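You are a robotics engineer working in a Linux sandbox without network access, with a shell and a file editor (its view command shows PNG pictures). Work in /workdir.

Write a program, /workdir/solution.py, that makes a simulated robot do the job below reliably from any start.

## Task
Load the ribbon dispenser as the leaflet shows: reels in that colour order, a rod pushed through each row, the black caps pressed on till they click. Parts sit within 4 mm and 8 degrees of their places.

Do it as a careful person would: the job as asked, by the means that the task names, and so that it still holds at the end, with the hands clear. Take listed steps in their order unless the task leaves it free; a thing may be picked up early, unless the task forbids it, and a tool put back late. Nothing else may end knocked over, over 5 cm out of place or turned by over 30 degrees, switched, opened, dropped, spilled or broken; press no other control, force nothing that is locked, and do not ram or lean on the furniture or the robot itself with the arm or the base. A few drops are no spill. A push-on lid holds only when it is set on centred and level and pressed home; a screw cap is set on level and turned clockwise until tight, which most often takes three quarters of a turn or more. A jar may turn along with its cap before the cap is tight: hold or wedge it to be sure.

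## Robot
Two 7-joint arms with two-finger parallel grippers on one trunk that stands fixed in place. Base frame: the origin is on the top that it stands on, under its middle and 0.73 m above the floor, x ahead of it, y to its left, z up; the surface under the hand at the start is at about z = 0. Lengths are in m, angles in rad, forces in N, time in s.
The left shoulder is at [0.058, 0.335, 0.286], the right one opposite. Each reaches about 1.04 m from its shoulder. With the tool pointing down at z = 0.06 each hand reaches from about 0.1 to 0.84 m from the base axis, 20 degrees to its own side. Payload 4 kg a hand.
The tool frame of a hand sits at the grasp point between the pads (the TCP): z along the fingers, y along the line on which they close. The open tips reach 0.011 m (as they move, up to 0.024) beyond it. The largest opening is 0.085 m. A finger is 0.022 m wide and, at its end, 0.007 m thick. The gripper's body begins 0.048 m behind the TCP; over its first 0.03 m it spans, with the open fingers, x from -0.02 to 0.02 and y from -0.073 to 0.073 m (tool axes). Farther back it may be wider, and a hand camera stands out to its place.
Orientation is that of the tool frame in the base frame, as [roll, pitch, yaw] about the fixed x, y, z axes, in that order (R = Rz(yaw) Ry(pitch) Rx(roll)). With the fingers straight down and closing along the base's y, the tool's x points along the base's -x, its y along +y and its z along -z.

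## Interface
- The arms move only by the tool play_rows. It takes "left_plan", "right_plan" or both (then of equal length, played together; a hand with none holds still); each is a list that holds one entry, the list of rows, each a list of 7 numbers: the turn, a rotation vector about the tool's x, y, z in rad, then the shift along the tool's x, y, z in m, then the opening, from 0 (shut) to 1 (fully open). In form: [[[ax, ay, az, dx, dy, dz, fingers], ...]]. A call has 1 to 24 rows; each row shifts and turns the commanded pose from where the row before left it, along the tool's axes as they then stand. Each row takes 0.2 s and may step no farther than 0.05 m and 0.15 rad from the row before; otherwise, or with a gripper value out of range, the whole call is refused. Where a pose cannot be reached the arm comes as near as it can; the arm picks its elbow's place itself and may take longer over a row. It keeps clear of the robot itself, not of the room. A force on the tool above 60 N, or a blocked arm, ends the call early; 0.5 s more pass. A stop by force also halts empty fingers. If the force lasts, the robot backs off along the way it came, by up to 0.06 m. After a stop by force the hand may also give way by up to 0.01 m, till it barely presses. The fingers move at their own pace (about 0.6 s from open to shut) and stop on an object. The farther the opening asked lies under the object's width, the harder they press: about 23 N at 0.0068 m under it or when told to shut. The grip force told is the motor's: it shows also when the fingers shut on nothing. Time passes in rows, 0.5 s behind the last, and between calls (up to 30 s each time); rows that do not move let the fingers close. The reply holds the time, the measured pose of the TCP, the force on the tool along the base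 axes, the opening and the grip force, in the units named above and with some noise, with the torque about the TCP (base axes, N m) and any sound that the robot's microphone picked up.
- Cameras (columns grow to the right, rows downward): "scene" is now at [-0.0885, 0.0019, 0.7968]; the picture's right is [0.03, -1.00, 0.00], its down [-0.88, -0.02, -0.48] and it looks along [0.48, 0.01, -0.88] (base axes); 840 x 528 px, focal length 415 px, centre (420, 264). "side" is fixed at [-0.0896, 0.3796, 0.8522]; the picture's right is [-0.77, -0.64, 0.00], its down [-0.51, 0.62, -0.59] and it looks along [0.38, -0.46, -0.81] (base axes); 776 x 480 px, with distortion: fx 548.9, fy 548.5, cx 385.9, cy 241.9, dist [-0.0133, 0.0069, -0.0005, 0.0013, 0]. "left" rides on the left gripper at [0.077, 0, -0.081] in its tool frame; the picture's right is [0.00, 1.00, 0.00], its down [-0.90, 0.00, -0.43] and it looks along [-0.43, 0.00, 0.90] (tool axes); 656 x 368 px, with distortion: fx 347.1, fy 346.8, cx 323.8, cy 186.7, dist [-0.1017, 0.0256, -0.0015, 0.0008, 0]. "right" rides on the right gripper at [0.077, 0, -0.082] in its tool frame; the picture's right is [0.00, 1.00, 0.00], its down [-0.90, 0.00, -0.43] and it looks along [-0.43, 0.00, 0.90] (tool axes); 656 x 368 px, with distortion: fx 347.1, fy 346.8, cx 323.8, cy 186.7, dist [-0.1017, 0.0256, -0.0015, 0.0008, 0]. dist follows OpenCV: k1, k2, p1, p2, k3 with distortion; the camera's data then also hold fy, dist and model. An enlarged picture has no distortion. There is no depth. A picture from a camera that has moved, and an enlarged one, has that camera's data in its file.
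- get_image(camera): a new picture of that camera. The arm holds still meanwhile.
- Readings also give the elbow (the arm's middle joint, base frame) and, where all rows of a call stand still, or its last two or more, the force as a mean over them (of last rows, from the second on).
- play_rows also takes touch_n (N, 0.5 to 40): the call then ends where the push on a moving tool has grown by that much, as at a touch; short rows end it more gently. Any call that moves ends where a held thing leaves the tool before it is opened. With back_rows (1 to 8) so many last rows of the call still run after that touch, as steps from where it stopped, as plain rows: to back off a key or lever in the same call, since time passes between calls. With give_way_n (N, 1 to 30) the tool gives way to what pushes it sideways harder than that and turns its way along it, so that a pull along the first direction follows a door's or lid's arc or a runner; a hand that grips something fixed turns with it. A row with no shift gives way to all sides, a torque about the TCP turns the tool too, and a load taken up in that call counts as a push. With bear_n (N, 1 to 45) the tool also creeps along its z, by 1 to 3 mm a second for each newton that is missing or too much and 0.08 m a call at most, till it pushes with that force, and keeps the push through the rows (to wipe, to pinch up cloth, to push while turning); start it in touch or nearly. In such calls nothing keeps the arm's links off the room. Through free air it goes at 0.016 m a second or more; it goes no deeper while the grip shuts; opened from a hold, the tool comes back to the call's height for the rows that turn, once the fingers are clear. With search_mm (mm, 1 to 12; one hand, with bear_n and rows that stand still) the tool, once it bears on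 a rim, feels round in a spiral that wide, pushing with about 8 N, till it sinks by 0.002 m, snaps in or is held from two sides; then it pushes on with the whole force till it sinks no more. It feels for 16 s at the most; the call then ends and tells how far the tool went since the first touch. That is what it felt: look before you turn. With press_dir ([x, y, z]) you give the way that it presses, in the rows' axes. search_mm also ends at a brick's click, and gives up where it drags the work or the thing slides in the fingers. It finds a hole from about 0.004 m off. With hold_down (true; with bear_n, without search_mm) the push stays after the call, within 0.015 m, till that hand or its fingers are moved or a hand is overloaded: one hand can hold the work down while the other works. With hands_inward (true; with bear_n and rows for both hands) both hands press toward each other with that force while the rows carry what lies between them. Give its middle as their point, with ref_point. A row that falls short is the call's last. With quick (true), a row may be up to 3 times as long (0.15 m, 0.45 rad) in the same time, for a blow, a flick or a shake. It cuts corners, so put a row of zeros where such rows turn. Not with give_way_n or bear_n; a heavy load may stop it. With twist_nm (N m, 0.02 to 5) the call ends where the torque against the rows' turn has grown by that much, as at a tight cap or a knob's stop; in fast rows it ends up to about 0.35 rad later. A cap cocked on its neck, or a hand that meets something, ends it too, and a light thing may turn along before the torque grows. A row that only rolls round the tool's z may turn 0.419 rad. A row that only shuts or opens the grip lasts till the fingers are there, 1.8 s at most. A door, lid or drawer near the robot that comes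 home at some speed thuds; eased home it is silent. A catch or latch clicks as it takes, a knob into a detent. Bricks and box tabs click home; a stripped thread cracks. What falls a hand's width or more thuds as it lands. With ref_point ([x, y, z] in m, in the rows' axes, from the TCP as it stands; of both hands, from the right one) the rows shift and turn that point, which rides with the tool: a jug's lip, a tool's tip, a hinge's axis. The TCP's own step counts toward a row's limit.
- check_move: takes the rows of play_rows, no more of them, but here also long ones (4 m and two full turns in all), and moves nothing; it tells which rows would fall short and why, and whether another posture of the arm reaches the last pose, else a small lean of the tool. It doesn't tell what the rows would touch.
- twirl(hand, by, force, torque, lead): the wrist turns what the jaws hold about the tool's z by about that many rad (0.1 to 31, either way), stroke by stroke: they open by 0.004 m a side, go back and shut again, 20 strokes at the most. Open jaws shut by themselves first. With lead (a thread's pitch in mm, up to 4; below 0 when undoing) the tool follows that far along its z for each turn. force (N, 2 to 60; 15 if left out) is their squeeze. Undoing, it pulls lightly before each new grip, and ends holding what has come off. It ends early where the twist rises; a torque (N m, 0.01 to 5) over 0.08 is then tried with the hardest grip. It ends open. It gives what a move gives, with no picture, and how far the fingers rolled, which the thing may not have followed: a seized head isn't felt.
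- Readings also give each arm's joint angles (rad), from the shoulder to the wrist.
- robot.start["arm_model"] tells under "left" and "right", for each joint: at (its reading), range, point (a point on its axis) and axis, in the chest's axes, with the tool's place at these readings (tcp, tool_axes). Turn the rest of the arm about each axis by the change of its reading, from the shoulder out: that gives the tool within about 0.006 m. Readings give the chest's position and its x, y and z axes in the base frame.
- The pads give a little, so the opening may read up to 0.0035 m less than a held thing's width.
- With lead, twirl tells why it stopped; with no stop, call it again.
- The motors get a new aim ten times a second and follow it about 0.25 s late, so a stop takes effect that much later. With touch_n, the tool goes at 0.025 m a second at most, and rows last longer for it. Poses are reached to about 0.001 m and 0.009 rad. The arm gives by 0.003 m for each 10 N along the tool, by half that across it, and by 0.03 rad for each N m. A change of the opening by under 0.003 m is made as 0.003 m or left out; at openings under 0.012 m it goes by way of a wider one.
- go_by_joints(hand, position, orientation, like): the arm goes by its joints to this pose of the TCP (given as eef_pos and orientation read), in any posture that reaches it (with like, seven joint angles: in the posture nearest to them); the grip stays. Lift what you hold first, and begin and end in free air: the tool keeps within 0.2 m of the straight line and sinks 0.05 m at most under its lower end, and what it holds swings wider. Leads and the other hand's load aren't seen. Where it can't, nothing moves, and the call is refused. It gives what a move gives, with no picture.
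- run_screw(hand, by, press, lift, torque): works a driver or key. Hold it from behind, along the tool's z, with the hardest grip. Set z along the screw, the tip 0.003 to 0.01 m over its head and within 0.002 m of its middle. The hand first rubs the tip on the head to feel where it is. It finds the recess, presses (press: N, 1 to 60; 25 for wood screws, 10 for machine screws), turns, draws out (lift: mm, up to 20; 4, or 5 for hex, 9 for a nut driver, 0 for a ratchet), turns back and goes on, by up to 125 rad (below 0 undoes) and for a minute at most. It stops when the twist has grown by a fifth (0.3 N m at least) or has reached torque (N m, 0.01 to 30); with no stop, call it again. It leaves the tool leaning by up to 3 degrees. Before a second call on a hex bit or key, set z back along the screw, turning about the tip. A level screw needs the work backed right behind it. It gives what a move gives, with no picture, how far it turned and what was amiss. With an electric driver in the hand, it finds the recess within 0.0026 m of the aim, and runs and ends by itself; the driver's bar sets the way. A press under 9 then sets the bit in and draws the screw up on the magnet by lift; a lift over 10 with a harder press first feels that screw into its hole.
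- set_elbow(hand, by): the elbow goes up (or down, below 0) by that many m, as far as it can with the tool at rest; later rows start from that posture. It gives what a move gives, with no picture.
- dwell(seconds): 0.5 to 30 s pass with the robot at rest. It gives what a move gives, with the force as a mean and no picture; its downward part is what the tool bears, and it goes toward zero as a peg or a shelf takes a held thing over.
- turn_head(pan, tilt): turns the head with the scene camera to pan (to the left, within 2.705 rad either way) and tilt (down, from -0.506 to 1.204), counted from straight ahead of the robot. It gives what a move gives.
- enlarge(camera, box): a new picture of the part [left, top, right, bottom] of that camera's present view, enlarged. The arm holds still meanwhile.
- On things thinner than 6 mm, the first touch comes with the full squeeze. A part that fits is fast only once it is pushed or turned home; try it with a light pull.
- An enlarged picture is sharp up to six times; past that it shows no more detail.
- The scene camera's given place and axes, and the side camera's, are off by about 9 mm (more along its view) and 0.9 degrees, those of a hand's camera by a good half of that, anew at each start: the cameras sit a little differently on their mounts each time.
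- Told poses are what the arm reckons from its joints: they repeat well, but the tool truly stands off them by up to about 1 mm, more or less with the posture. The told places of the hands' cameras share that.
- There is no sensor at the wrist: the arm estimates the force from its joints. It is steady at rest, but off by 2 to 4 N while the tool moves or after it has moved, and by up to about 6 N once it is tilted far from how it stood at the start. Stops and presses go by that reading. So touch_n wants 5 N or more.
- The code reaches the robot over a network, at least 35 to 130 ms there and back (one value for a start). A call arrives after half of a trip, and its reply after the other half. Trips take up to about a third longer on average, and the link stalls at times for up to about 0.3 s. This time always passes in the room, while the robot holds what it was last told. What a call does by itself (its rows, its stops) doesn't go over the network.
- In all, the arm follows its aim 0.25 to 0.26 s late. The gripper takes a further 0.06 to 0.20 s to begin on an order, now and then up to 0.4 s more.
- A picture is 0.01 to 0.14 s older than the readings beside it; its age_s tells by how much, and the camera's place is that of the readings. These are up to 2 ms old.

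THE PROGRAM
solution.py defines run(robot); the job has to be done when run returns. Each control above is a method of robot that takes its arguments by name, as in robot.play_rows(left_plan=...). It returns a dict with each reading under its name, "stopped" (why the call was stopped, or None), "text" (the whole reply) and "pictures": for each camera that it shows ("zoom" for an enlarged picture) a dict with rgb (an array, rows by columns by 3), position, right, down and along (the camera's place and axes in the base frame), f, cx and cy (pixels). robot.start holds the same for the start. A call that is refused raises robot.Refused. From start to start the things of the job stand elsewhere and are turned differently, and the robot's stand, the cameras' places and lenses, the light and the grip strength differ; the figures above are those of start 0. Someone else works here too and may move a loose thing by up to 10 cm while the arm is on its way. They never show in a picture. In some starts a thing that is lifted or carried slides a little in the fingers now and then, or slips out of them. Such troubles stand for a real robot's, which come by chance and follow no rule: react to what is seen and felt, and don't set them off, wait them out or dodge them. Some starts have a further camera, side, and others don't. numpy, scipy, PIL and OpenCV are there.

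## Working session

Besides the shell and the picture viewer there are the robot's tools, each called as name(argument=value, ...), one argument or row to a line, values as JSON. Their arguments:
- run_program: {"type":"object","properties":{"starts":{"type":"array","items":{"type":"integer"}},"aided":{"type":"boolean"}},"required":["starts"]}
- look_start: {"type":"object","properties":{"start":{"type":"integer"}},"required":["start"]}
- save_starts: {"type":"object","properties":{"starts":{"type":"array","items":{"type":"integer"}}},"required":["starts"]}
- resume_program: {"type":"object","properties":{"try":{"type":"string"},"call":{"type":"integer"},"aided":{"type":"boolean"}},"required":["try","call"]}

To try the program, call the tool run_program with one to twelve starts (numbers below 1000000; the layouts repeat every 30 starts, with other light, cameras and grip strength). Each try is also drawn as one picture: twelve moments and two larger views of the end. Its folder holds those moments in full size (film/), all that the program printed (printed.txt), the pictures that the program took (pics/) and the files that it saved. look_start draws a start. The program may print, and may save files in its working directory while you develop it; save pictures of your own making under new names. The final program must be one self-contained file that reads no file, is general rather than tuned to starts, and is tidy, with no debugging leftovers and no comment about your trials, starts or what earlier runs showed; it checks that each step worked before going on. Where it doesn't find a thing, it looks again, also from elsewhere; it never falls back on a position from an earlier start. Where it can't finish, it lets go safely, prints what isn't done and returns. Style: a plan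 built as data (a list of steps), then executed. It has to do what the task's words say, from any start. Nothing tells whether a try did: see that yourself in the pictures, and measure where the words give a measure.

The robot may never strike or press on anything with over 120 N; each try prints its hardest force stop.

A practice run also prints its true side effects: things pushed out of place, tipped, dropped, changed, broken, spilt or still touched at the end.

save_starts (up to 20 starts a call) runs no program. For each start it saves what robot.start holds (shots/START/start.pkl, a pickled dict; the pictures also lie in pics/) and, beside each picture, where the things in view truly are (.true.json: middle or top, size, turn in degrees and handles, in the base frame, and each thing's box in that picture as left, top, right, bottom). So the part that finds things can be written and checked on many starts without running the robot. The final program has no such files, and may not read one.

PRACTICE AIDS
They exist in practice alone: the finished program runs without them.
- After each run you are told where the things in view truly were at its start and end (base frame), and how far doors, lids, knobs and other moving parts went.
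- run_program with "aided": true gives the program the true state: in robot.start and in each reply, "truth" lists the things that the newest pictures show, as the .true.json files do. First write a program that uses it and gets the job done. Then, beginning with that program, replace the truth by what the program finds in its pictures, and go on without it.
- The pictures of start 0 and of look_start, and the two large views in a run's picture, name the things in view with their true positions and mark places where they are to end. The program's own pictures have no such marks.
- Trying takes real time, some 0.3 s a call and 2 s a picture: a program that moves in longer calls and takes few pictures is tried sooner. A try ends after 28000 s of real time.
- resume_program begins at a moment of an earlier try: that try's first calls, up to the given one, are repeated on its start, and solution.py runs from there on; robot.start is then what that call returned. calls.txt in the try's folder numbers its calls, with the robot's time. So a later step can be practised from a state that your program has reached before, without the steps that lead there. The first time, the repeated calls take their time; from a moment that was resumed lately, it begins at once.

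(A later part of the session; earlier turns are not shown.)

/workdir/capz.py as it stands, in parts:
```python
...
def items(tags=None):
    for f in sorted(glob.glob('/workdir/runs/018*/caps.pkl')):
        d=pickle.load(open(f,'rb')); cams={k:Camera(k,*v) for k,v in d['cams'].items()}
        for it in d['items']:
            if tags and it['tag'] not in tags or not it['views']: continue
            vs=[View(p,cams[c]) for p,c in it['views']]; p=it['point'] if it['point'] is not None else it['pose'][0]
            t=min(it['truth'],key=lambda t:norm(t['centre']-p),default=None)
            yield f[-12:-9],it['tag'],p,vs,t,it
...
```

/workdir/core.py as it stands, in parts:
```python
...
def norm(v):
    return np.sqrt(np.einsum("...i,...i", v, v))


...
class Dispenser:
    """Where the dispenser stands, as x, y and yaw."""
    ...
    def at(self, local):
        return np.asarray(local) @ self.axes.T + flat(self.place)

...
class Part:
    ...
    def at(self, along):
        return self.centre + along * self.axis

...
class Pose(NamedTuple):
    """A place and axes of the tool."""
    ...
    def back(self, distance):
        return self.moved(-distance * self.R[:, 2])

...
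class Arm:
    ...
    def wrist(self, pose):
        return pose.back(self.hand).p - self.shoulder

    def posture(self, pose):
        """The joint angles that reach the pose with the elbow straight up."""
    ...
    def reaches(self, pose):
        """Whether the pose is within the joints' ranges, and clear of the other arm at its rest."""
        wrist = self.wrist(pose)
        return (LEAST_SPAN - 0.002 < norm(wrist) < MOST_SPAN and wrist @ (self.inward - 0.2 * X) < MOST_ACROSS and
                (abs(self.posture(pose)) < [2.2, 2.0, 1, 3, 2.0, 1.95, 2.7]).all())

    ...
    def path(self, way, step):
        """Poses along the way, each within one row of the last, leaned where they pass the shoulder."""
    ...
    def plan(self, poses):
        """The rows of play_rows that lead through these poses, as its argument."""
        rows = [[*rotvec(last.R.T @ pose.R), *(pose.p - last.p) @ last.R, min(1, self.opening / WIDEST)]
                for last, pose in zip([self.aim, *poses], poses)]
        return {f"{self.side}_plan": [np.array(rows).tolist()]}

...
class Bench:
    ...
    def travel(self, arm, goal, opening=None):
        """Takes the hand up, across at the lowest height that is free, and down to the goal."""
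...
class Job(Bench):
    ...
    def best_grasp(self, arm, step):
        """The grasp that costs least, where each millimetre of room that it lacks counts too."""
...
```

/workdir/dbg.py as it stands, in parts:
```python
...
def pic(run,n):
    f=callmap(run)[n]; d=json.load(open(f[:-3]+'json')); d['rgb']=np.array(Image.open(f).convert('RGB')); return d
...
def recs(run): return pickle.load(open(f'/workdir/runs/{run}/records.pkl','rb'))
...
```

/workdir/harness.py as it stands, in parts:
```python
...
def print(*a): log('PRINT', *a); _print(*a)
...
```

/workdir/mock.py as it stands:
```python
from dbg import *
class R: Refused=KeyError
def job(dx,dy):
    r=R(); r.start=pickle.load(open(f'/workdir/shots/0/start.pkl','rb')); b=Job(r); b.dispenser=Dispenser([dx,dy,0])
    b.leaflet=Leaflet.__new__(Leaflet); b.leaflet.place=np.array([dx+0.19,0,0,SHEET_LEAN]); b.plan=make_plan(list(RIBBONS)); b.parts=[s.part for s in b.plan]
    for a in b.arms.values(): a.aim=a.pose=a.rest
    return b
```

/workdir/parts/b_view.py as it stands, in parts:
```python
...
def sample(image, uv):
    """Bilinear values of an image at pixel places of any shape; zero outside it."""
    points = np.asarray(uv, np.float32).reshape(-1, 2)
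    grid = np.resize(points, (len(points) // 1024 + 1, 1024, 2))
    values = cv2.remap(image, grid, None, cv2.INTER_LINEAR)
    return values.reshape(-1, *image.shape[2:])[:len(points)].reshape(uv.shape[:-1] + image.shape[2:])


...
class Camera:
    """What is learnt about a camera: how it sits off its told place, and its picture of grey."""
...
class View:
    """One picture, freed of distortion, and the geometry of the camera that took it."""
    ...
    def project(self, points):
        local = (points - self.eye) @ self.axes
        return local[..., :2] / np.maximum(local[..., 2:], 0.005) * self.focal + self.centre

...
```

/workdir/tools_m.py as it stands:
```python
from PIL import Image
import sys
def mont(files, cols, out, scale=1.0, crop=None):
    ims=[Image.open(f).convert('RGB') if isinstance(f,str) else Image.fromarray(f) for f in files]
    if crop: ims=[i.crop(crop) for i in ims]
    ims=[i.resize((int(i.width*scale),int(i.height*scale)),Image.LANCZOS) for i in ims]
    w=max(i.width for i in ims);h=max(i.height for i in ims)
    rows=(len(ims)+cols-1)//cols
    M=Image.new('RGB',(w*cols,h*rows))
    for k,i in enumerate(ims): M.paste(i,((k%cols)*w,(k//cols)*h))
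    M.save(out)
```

View /workdir/v/a.png

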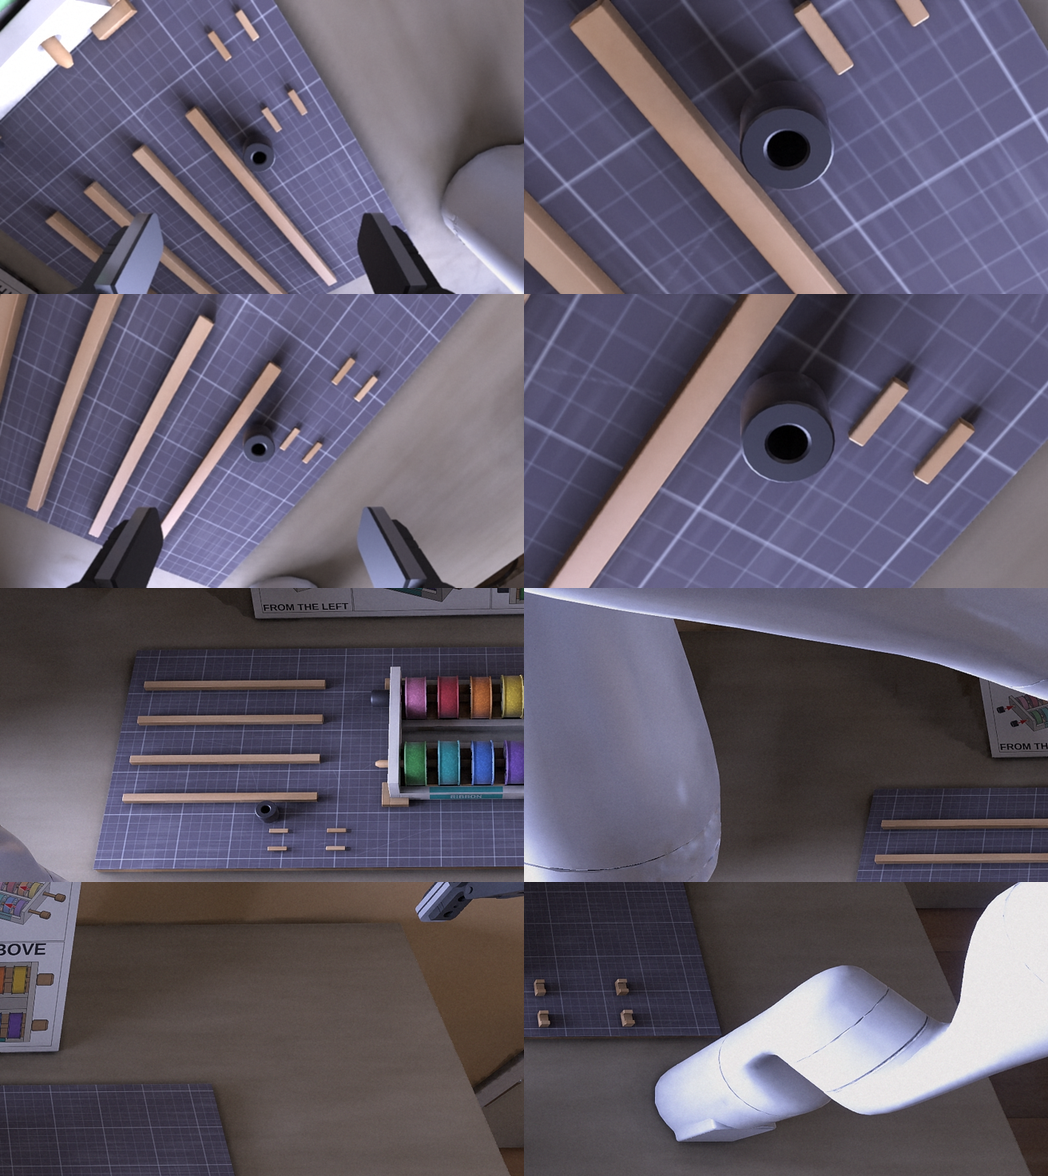

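View /workdir/start0/pics/000_scene.png

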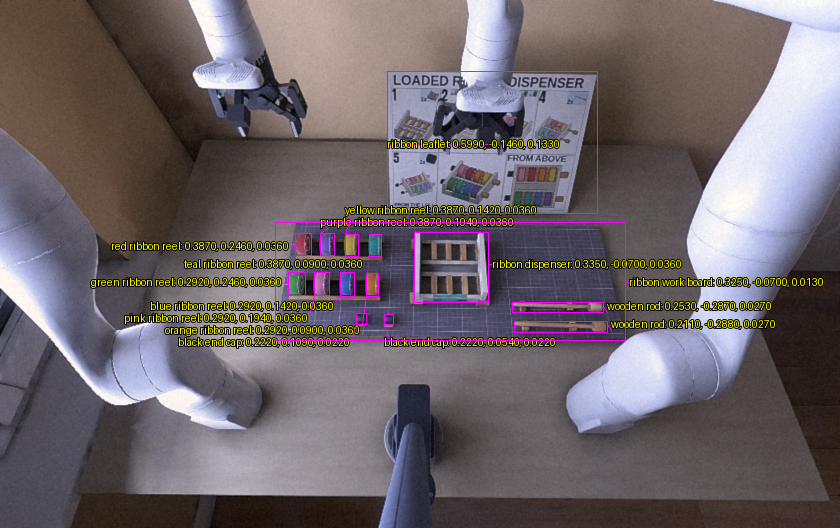

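```bash
cd /workdir && awk '/STEP black cap of the near row try 5/,0' runs/029_start2/log.txt | grep -v 'shows_done\|squeeze\|   fit' | cut -c1-190 | head -40; echo; grep -n -B12 -A6 'call 444' runs/029_start3/log.txt | grep -v 'shows_done\|   fit' | cut -c1-230
```

```text
STEP black cap of the near row try 5 call 657 t 1081.6 real 669 cpu 190
   sightings [658, 659] black cap 0.53[197 170  28] 0.44[234 -23  28] 0.42[234   9  28] 0.41[ 155 -276   28]
   sightings [658, 659] black cap 0.54[198 171  28] 0.44[234 -23  28] 0.41[233   9  28] 0.41[ 155 -276   28]
   inspect [662, 665] black cap score 0.59 at [198.1 170.7  19.8] axis [0.02, 0.01, 1.0] err [ 0.1  0.7 -1.2] true yaw 47.0 tilt 180
   feel left 668 calls 3 False [-0.4 -3.6  4. ] F [ 1.3  0.5 -0.7] w 34.5
PRINT black cap of the near row: something is in the way to the black cap
STEP black cap of the near row try 6 call 675 t 1119.2 real 704 cpu 208
   inspect [678, 681] black cap score 0.60 at [198.  170.6  19.9] axis [0.02, -0.0, 1.0] err [-0.   0.6 -1.1] true yaw 47.0 tilt 180
   feel left 684 calls 3 False [ 4.8 -2.   4.2] F [3.6 1.4 5.5] w 33.6
PRINT black cap of the near row: something is in the way to the black cap
STEP black cap of the near row try 7 call 691 t 1149.9 real 728 cpu 216
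   inspect [694, 697] black cap score 0.59 at [198.1 170.7  20.1] axis [-0.0, -0.02, 1.0] err [ 0.1  0.7 -0.9] true yaw 47.0 tilt 180
   feel left 700 calls 1 True [-0.1  0.2 -0.1] F [2.5 0.6 5.4] w 34.5
PRINT black cap of the near row: the black cap needs a better grip
   DROP black near
   TROUBLE call 707 the black cap slipped out of the fingers goal [239.4  27.4 110.1] off [-0.1 -0.1  0.1] joints [1.22, 0.51, 0.64, 2.12, -0.82, 0.92, 0.14] [] F [-0.9  2.1  2.6]
PRINT Once more: the black cap slipped out of the fingers
   STRAIGHTEN call 710 left [1.08, -0.1, 1.22, 1.72, 0.1, 1.46, 1.7]
STEP black cap of the near row try 8 call 712 t 1189.2 real 755 cpu 226
   inspect [715, 718] black cap score 0.32 at [245.1  15.1  64.1] axis [0.01, 1.0, 0.08] err [-79.9 -48.9  23.1] true yaw 180.0 tilt 90
   sightings [719] black cap 0.42[253 -54  28] 0.40[339 -55  28] 0.40[234 -18  28] 0.36[316 -14  28]
   inspect [722, 725] black cap score 0.34 at [242.7 -27.6  18.4] axis [-0.21, -0.93, -0.3] err [-82.3 -91.6 -22.6] true yaw 180.0 tilt 90
   sightings [728, 729] black cap 0.41[234   9  28] 0.41[ 155 -276   28] 0.40[ 155 -183   28] 0.40[234 -20  28]
   sightings [728, 729] black cap 0.42[143 -59  28] 0.42[ 155 -276   28] 0.42[234 -23  28] 0.39[233  10  28]
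   inspect [732, 735] black cap score 0.21 at [130.  -32.7  20.2] axis [-0.0, -0.8, -0.6] err [ 12.  -19.7  10.2] true yaw 14.0 tilt 90
   inspect [740, 743] black cap score 0.31 at [ 160.2 -279.9   17.1] axis [-0.99, -0.01, 0.12] err [  42.2 -266.9    7.1] true yaw 14.0 tilt 90
   inspect [748, 751] black cap score 0.45 at [244.5 -41.   25.6] axis [-0.11, 0.99, 0.12] err [126.5 -28.   15.6] true yaw 14.0 tilt 90
   sightings [752, 753, 754, 755, 756, 757] black cap 0.61[ 633 -740   28] 0.48[ 390 -661   28] 0.48[ 155 -276   28] 0.48[ 714 -775   28]
   STRAIGHTEN call 760 left [1.29, -0.22, 1.29, 1.72, 0.21, 1.48, 1.55]
   inspect [763, 766] black cap score 0.23 at [ 617.8 -717.1   37.3] axis [0.06, -0.87, 0.49] err [ 292.8 -781.1   -3.7] true yaw 180.0 tilt 90
   inspect [769, 772] black cap score 0.29 at [ 388.8 -660.9   25.2] axis [0.96, -0.06, -0.27] err [ 270.8 -647.9   15.2] true yaw 14.0 tilt 90
   inspect [775, 778] black cap score 0.32 at [ 160.5 -280.1   17.5] axis [-0.99, -0.0, 0.11] err [  42.5 -267.1    7.5] true yaw 14.0 tilt 90
   sightings [782] black cap 0.48[131 -13  28] 0.39[373 132  28] 0.39[256  17  28] 0.38[327 140  28]
   inspect [785, 788] black cap score 0.66 at [117.6 -12.4   8.6] axis [0.26, -0.97, 0.02] err [-0.4  0.6 -1.4] true yaw 14.0 tilt 90
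PRINT black cap of the near row: the fingers can't get at the black cap
   STRAIGHTEN call 792 left [1.07, -0.11, 1.2, 1.73, 0.1, 1.45, 1.69]
PRINT Stopped: the black cap of the near row failed 8 times
PRINT Not done: black cap of the near row
END calls 796 t 1351.3 real 871

254-STEP black cap of the near row try 2 call 428 t 721.6 real 443 cpu 114
255-   inspect [431, 434] black cap score 0.33 at [266.2 208.9  93.7] axis [0.99, 0.01, -0.15] err [ 8.2 35.9 72.7] true yaw -106.0 tilt 0
256-   sightings [435] black cap 0.50[260 170  28] 0.37[308 148  28] 0.34[281 236  28] 0.33[420 282  28]
257-   inspect [438, 442] black cap score 0.50 at [257.8 172.1  20. ] axis [0.02, -0.03, -1.0] err [-0.2 -0.9 -1. ] true yaw -106.0 tilt 0
258:   call 444 heard None stopped stopped in row 5 (left hand): the arm was blocked; the commanded pose is now the measured one
259-PRINT black cap of the near row: the left arm was stopped: stopped in row 5 (left hand): the arm was blocked; the commanded pose is now the measured one
260-   TROUBLE call 446 the left arm fell short of its aim goal [340.  357.8 313.3] off [ -57.5 -120.5 -132. ] joints [-0.5, 1.96, -2.9, 2.32, 0.91, 2.05, 3.06] ['row 5 (row 5: joint 6, 7 at its end (1 is at the shoulder); short b
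261-   STRAIGHTEN call 447 left [-0.5, 1.96, -2.9, 2.32, 0.91, 2.05, 3.06]
```

```bash
cd /workdir && sed -n '/^443 /,/^447 /p' runs/029_start3/calls.txt | cut -c1-300; ls runs/029_start3 runs/029_start3/film; cat > t24.py <<'E'
from mock import *
R_=recs('029_start3'); r=[r for r in R_ if r['views'][0][0][0]==438][0]
b=job(*r['place'][:2]); b.dispenser.place=r['place']; a=b.arms['left']; a.aim=a.pose=Pose(*r['poses']['left'])
st=b.plan[-1]; st.tries=2; st.part.centre,st.part.axis=r['seen'][:2]
g=b.best_grasp(a,st); print('from',a.aim.p*1000,np.round(a.posture(a.aim),2).tolist()); print('to',g.p*1000,np.round(g.R,2).tolist(),np.round(a.posture(g),2).tolist(),g.tilt)
a.go=lambda *way,step=0.04,**k:[print(i,p.p*1000,np.round(a.posture(p),2).tolist(),a.reaches(p),round(norm(a.wrist(p)),3)) for i,p in enumerate(a.path(way,step))]
b.travel(a,g.back(0.055),0.034)
E
python3 t24.py
```

```text
443 754.8 s play_rows
444 756.5 s play_rows
445 757.5 s play_rows
446 759.0 s play_rows
447 767.1 s go_by_joints
runs/029_start3:
calls.txt
film
film.png
log.txt
pics
printed.txt
records.pkl
solution.py

runs/029_start3/film:
00_0s.png
01_44s.png
02_74s.png
03_115s.png
04_146s.png
05_209s.png
06_262s.png
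07_368s.png
08_472s.png
09_657s.png
10_783s.png
11_897s.png
from [260.2 171.2 104.4] [0.67, 0.26, 0.0, 2.39, -0.0, 0.49, 1.5]
to [261.7 183.9  40.8] [[0.3, 0.93, -0.2], [0.73, -0.36, -0.58], [-0.61, 0.03, -0.79]] [-0.12, 0.73, 0.0, 2.46, -1.17, 0.64, 0.12] 0.6600997351046529
0 [260.2 171.2 110. ] [0.67, 0.25, 0.0, 2.39, -0.0, 0.51, 1.5] True 0.289
1 [260.7 173.1 110. ] [0.67, 0.23, 0.0, 2.42, 0.02, 0.46, 1.6] True 0.277
2 [261.2 174.9 110. ] [0.67, 0.21, 0.0, 2.46, 0.02, 0.4, 1.71] True 0.266
3 [261.8 176.8 110. ] [0.66, 0.19, 0.0, 2.5, 0.01, 0.34, 1.85] False 0.254
4 [262.3 178.6 110. ] [0.59, 0.19, 0.0, 2.5, -0.12, 0.34, 2.15] False 0.254
5 [262.8 180.5 110. ] [0.53, 0.19, 0.0, 2.5, -0.25, 0.35, 2.44] False 0.252
6 [263.3 182.3 110. ] [0.46, 0.2, 0.0, 2.5, -0.38, 0.38, 2.74] False 0.254
7 [263.9 184.2 110. ] [0.39, 0.21, 0.0, 2.5, -0.49, 0.4, 3.02] False 0.254
8 [264.4 186.  110. ] [0.32, 0.22, 0.0, 2.5, -0.59, 0.43, -3.0] False 0.254
9 [264.9 187.9 110. ] [0.26, 0.23, 0.0, 2.5, -0.67, 0.46, -2.74] False 0.253
10 [265.4 189.8 110. ] [0.19, 0.25, 0.0, 2.5, -0.74, 0.49, -2.51] False 0.253
11 [266.  191.6 110. ] [0.13, 0.27, 0.0, 2.5, -0.79, 0.52, -2.28] False 0.253
12 [266.5 193.5 110. ] [0.07, 0.29, 0.0, 2.5, -0.83, 0.56, -2.08] False 0.254
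13 [267.  195.3 110. ] [0.02, 0.31, 0.0, 2.5, -0.87, 0.59, -1.86] False 0.253
14 [267.5 197.2 110. ] [-0.03, 0.33, 0.0, 2.5, -0.9, 0.62, -1.66] False 0.253
15 [268.1 199.  110. ] [-0.08, 0.35, 0.0, 2.5, -0.92, 0.64, -1.47] False 0.252
16 [268.6 200.9 110. ] [-0.12, 0.38, 0.0, 2.5, -0.93, 0.67, -1.29] False 0.254
17 [268.9 201.8 110. ] [-0.14, 0.38, 0.0, 2.5, -0.94, 0.68, -1.19] False 0.253
18 [269.1 202.7 110. ] [-0.16, 0.39, 0.0, 2.5, -0.95, 0.69, -1.09] False 0.252
19 [269.4 203.7 110. ] [-0.18, 0.4, 0.0, 2.5, -0.96, 0.69, -1.0] False 0.252
20 [269.6 204.6 110. ] [-0.19, 0.41, 0.0, 2.5, -0.96, 0.7, -0.91] False 0.252
21 [269.9 205.5 110. ] [-0.21, 0.41, 0.0, 2.5, -0.96, 0.71, -0.83] False 0.253
22 [270.2 206.4 110. ] [-0.22, 0.42, 0.0, 2.5, -0.96, 0.72, -0.75] False 0.253
23 [270.4 207.4 110. ] [-0.23, 0.43, 0.0, 2.5, -0.96, 0.72, -0.66] False 0.253
24 [270.7 208.3 110. ] [-0.24, 0.43, 0.0, 2.5, -0.96, 0.73, -0.58] False 0.253
25 [271.  209.2 110. ] [-0.25, 0.44, 0.0, 2.5, -0.96, 0.73, -0.51] False 0.254
26 [271.2 210.2 110. ] [-0.26, 0.44, 0.0, 2.49, -0.95, 0.74, -0.44] False 0.256
27 [271.7 212.  110. ] [-0.25, 0.46, 0.0, 2.45, -0.89, 0.77, -0.38] True 0.267
28 [272.3 213.9 110. ] [-0.24, 0.48, 0.0, 2.42, -0.83, 0.8, -0.32] True 0.279
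29 [272.8 215.7 110. ] [-0.23, 0.49, 0.0, 2.38, -0.77, 0.83, -0.27] True 0.291
30 [272.8 215.7  84.3] [-0.23, 0.58, 0.0, 2.4, -0.85, 0.76, -0.16] True 0.286
```

```bash
cd /workdir && cat > t25.py <<'E'
from dbg import *
run='029_start2'; R_=recs(run)
V={v.n if hasattr(v,'n') else None:v for v in []}
def view(n,like):
    r=[r for r in R_ if any(v[0][1] in('zoom','left','right') and v[0][0]==like for v in r['views'])][0]
    m=[v for v in r['views'] if v[0][0]==like][0]; return View(pic(run,n),Camera('x',m[1],m[2])),r['place']
def ortho(v,place,z,x0,x1,y0,y1,c=0.0004):
    d=Dispenser(place); xs,ys=np.arange(x1,x0,-c),np.arange(y1,y0,-c)
    P=np.stack([*np.meshgrid(xs,ys,indexing='ij'),np.full((len(xs),len(ys)),z)],-1)
    im=np.ascontiguousarray(np.uint8(255*(sample(v.rgb,v.project(d.at(P)))/255)**.7))
    for x in np.arange(np.ceil(x0*50)/50,x1,0.02):
        r=int((x1-x)/c); cv2.line(im,(0,r),(8,r),(0,255,0)); cv2.putText(im,'%d'%round(x*1000),(10,r+4),0,0.4,(0,255,0))
    for y in np.arange(np.ceil(y0*50)/50,y1,0.02):
        r=int((y1-y)/c); cv2.line(im,(r,0),(r,8),(0,255,0)); cv2.putText(im,'%d'%round(y*1000),(r-10,20),0,0.4,(0,255,0))
    return im
a,place=view(393,394); b,_=view(396,394)
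# height of tops: best agreement of wood masks of two views
d=Dispenser(place)
def mask(v,z,x0,x1,y0,y1,c=0.0003):
    xs,ys=np.arange(x0,x1,c),np.arange(y0,y1,c); P=np.stack([*np.meshgrid(xs,ys,indexing='ij'),np.full((len(xs),len(ys)),z)],-1)
    return sample(v.tone.mean(2),v.project(d.at(P))),xs,ys
for name,bx in dict(rail=(-0.078,-0.05,0.125,0.16),caprail=(-0.135,-0.09,0.11,0.14)).items():
    out=[]
    for z in np.arange(0.012,0.03,0.001):
        A,B=mask(a,z,*bx)[0],mask(b,z,*bx)[0]; out.append('%d:%.2f'%(round(z*1000),np.corrcoef(A.ravel(),B.ravel())[0,1]))
    print(name,*out)
mont([ortho(a,place,0.02,-0.145,0.1,0.08,0.36),ortho(b,place,0.02,-0.145,0.1,0.08,0.36)],2,'v/a.png')
print([ (r['views'][0][0],r['kind']) for r in R_ if r['who']=='inspect' and r['views'][0][0][0]>530 and r['views'][0][0][0]<565])
E
python3 t25.py
```

```text
rail 12:0.56 13:0.64 14:0.72 15:0.79 16:0.85 17:0.89 18:0.90 19:0.87 20:0.81 21:0.71 22:0.61 23:0.50 24:0.40 25:0.30 26:0.21 27:0.12 28:0.04 29:-0.05
caprail 12:0.42 13:0.44 14:0.42 15:0.36 16:0.29 17:0.21 18:0.14 19:0.07 20:0.02 21:-0.02 22:-0.02 23:-0.00 24:0.03 25:0.06 26:0.08 27:0.10 28:0.11 29:0.11
[((533, 'zoom'), 'cap'), ((541, 'zoom'), 'cap'), ((550, 'zoom'), 'cap'), ((559, 'zoom'), 'cap')]
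```

View /workdir/v/a.png

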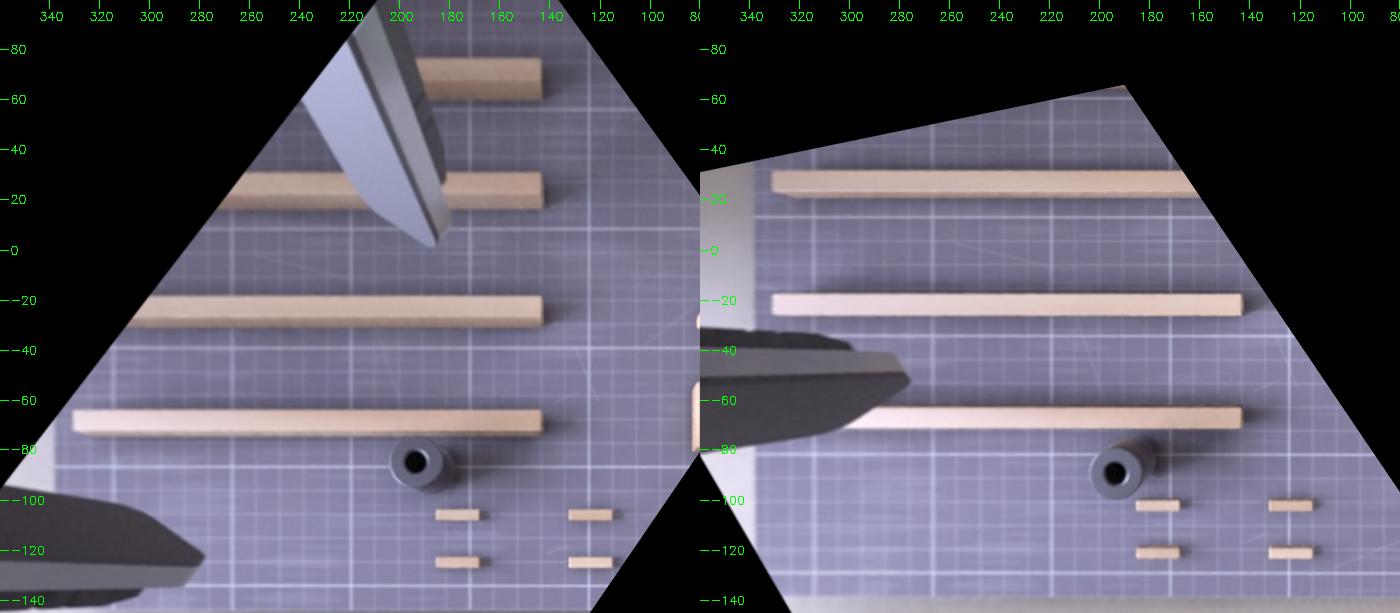

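```bash
cd /workdir && cat >> t25.py <<'E'
vs=[view(n,k)[0] for n,k in ((540,541),(544,541),(549,550),(552,550))]
mont([ortho(v,place,0.027,-0.145,-0.06,-0.28,-0.14,0.00025) for v in vs],2,'v/a.png')
a,b=vs[2:]
out=[]
for z in np.arange(0.016,0.04,0.001):
    A,B=mask(a,z,-0.135,-0.113,-0.27,-0.245)[0],mask(b,z,-0.135,-0.113,-0.27,-0.245)[0]; out.append('%d:%.2f'%(round(z*1000),np.corrcoef(A.ravel(),B.ravel())[0,1]))
print(*out)
E
python3 t25.py | tail -1
```

```text
16:0.34 17:0.38 18:0.44 19:0.49 20:0.55 21:0.61 22:0.65 23:0.68 24:0.67 25:0.64 26:0.59 27:0.52 28:0.44 29:0.35 30:0.26 31:0.19 32:0.14 33:0.13 34:0.14 35:0.18 36:0.21 37:0.24 38:0.27 39:0.30
```

View /workdir/v/a.png

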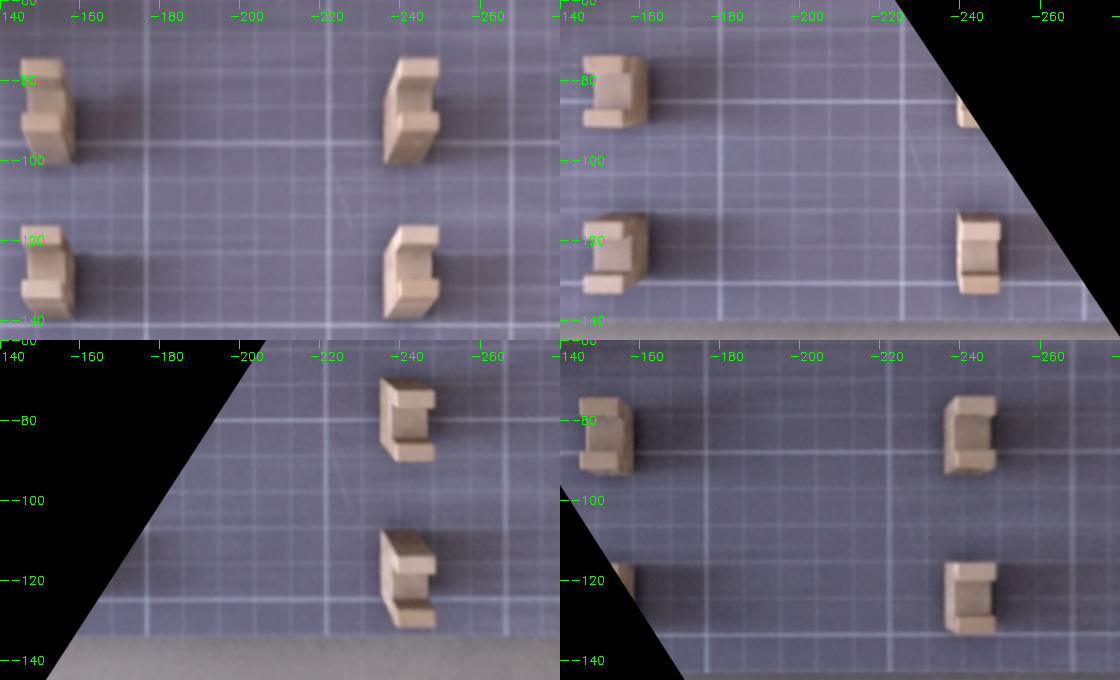

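```bash
cd /workdir && grep -h -B4 'did not shut' runs/029_start[23]/log.txt runs/028*/log.txt | grep -v 'shows_done\|   fit\|sightings' | cut -c1-170; cat t21.py | head -40
```

```text
STEP green reel of the near row try 2 call 214 t 350.4 real 194 cpu 42
   inspect [216, 218] green reel score 0.44 at [239.2 254.2  56.1] axis [0.04, 0.96, 0.28] err [-1.8 -0.8 20.1] true yaw 177.0 tilt 90
   feel left 221 calls 1 True [ 0.5 -0.5  0.8] F [2.  1.3 2.6] w 66.5
PRINT green reel of the near row: the fingers did not shut on the green reel as they should
--
STEP red reel of the far row try 2 call 86 t 146.3 real 81 cpu 19
   inspect [88, 90] red reel score 0.46 at [382.3 184.3  56.1] axis [0.07, 1.0, 0.03] err [ 1.3 -4.7 20.1] true yaw -3.0 tilt 90
   feel left 93 calls 1 True [-0.1 -0.   0.1] F [0.4 1.1 1.8] w 66.4
PRINT red reel of the far row: the fingers did not shut on the red reel as they should
--
STEP wood rod of the near row try 2 call 250 t 408.1 real 236 cpu 52
   inspect [252, 254] wood rod score 0.41 at [ 223.5 -138.3   52.8] axis [-0.13, 0.92, 0.37] err [-6.5 -5.3 33.8] true yaw 175.0 tilt 92
   feel right 257 calls 1 True [-0.1 -0.1 -0.5] F [-2.6  0.4  1. ] w 20.5
PRINT wood rod of the near row: the fingers did not shut on the wood rod as they should
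--
STEP wood rod of the near row try 3 call 264 t 434.9 real 250 cpu 58
   inspect [266, 268] wood rod score 0.43 at [ 225.9 -134.2   36.8] axis [-0.11, 0.98, 0.18] err [-4.1 -1.2 17.8] true yaw 175.0 tilt 92
   feel right 271 calls 1 True [-0.  -0.5 -0.5] F [-1.4 -0.3  4.1] w 20.0
PRINT wood rod of the near row: the fingers did not shut on the wood rod as they should
from mock import *
import time
for dx,dy in ((.285,-.02),(.335,.08),(.285,-.12),(.335,-.12)):
  b=job(dx,dy); D=b.dispenser
  for k,p in enumerate(b.parts[:8]): p.centre=D.at([(-.043,.052)[k%2],.16+.052*(k//2),.036]); p.axis=-Y
  for p,x in zip(b.parts[8:10],(-.082,-.124)): p.centre=D.at([x,-.218,.027]); p.axis=unit(Y-.02*Z)
  for p,y in zip(b.parts[10:],(.124,.179)): p.centre=D.at([-.113,y,.022]); p.axis=unit(-Y+.04*Z)
  b.stands=[replace(p) for p in b.parts]
  for s in b.plan:
    arm=b.hand_for(s.part.kind,s.part.centre); t=time.time(); pose=b.best_grasp(arm,s); t=time.time()-t
    nv=len(b.viewpoints(arm,s.part.points(),.16+1.1*s.part.kind.reach))
    arm.pose=arm.aim=pose; arm.part=s.part; arm.note_hold(s.part); ok=b.bringing(s,arm.hold) is not None
    line=[dx,dy,str(s),'%.1fs'%t,'tilt %.2f'%pose.tilt,arm.hold.centre*1000,arm.hold.axis.round(2).tolist(),ok,nv]
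    if s in (b.plan[0],b.plan[7],b.plan[8],b.plan[10],b.plan[11]):
      for ax in ([arm.hold.axis]+([unit(X+Z)] if s.part.kind is not ROD else [])):
        arm.hold.axis=ax; t=time.time()
        for c,p in sorted(b.resting_poses(arm),key=lambda o:o[0]):
          if arm.reaches(p) and b.room(arm,p,s.part.kind.opening)>-.001: h=arm.held(p); line+=['| lay',D.local(h.centre)[:2]*1000,h.axis,'%.2f %.1fs'%(p.tilt,time.time()-t)]; break
        else: line+=['| none']
    arm.part=None; b.note_done(s); v=b.viewpoints(arm,s.part.points(),.16+1.1*s.part.kind.reach)
    if len(line)>9 or not ok or nv<2 or len(v)<2: print(*line,len(v))grep: runs/028*/log.txt: No such file or directory
```

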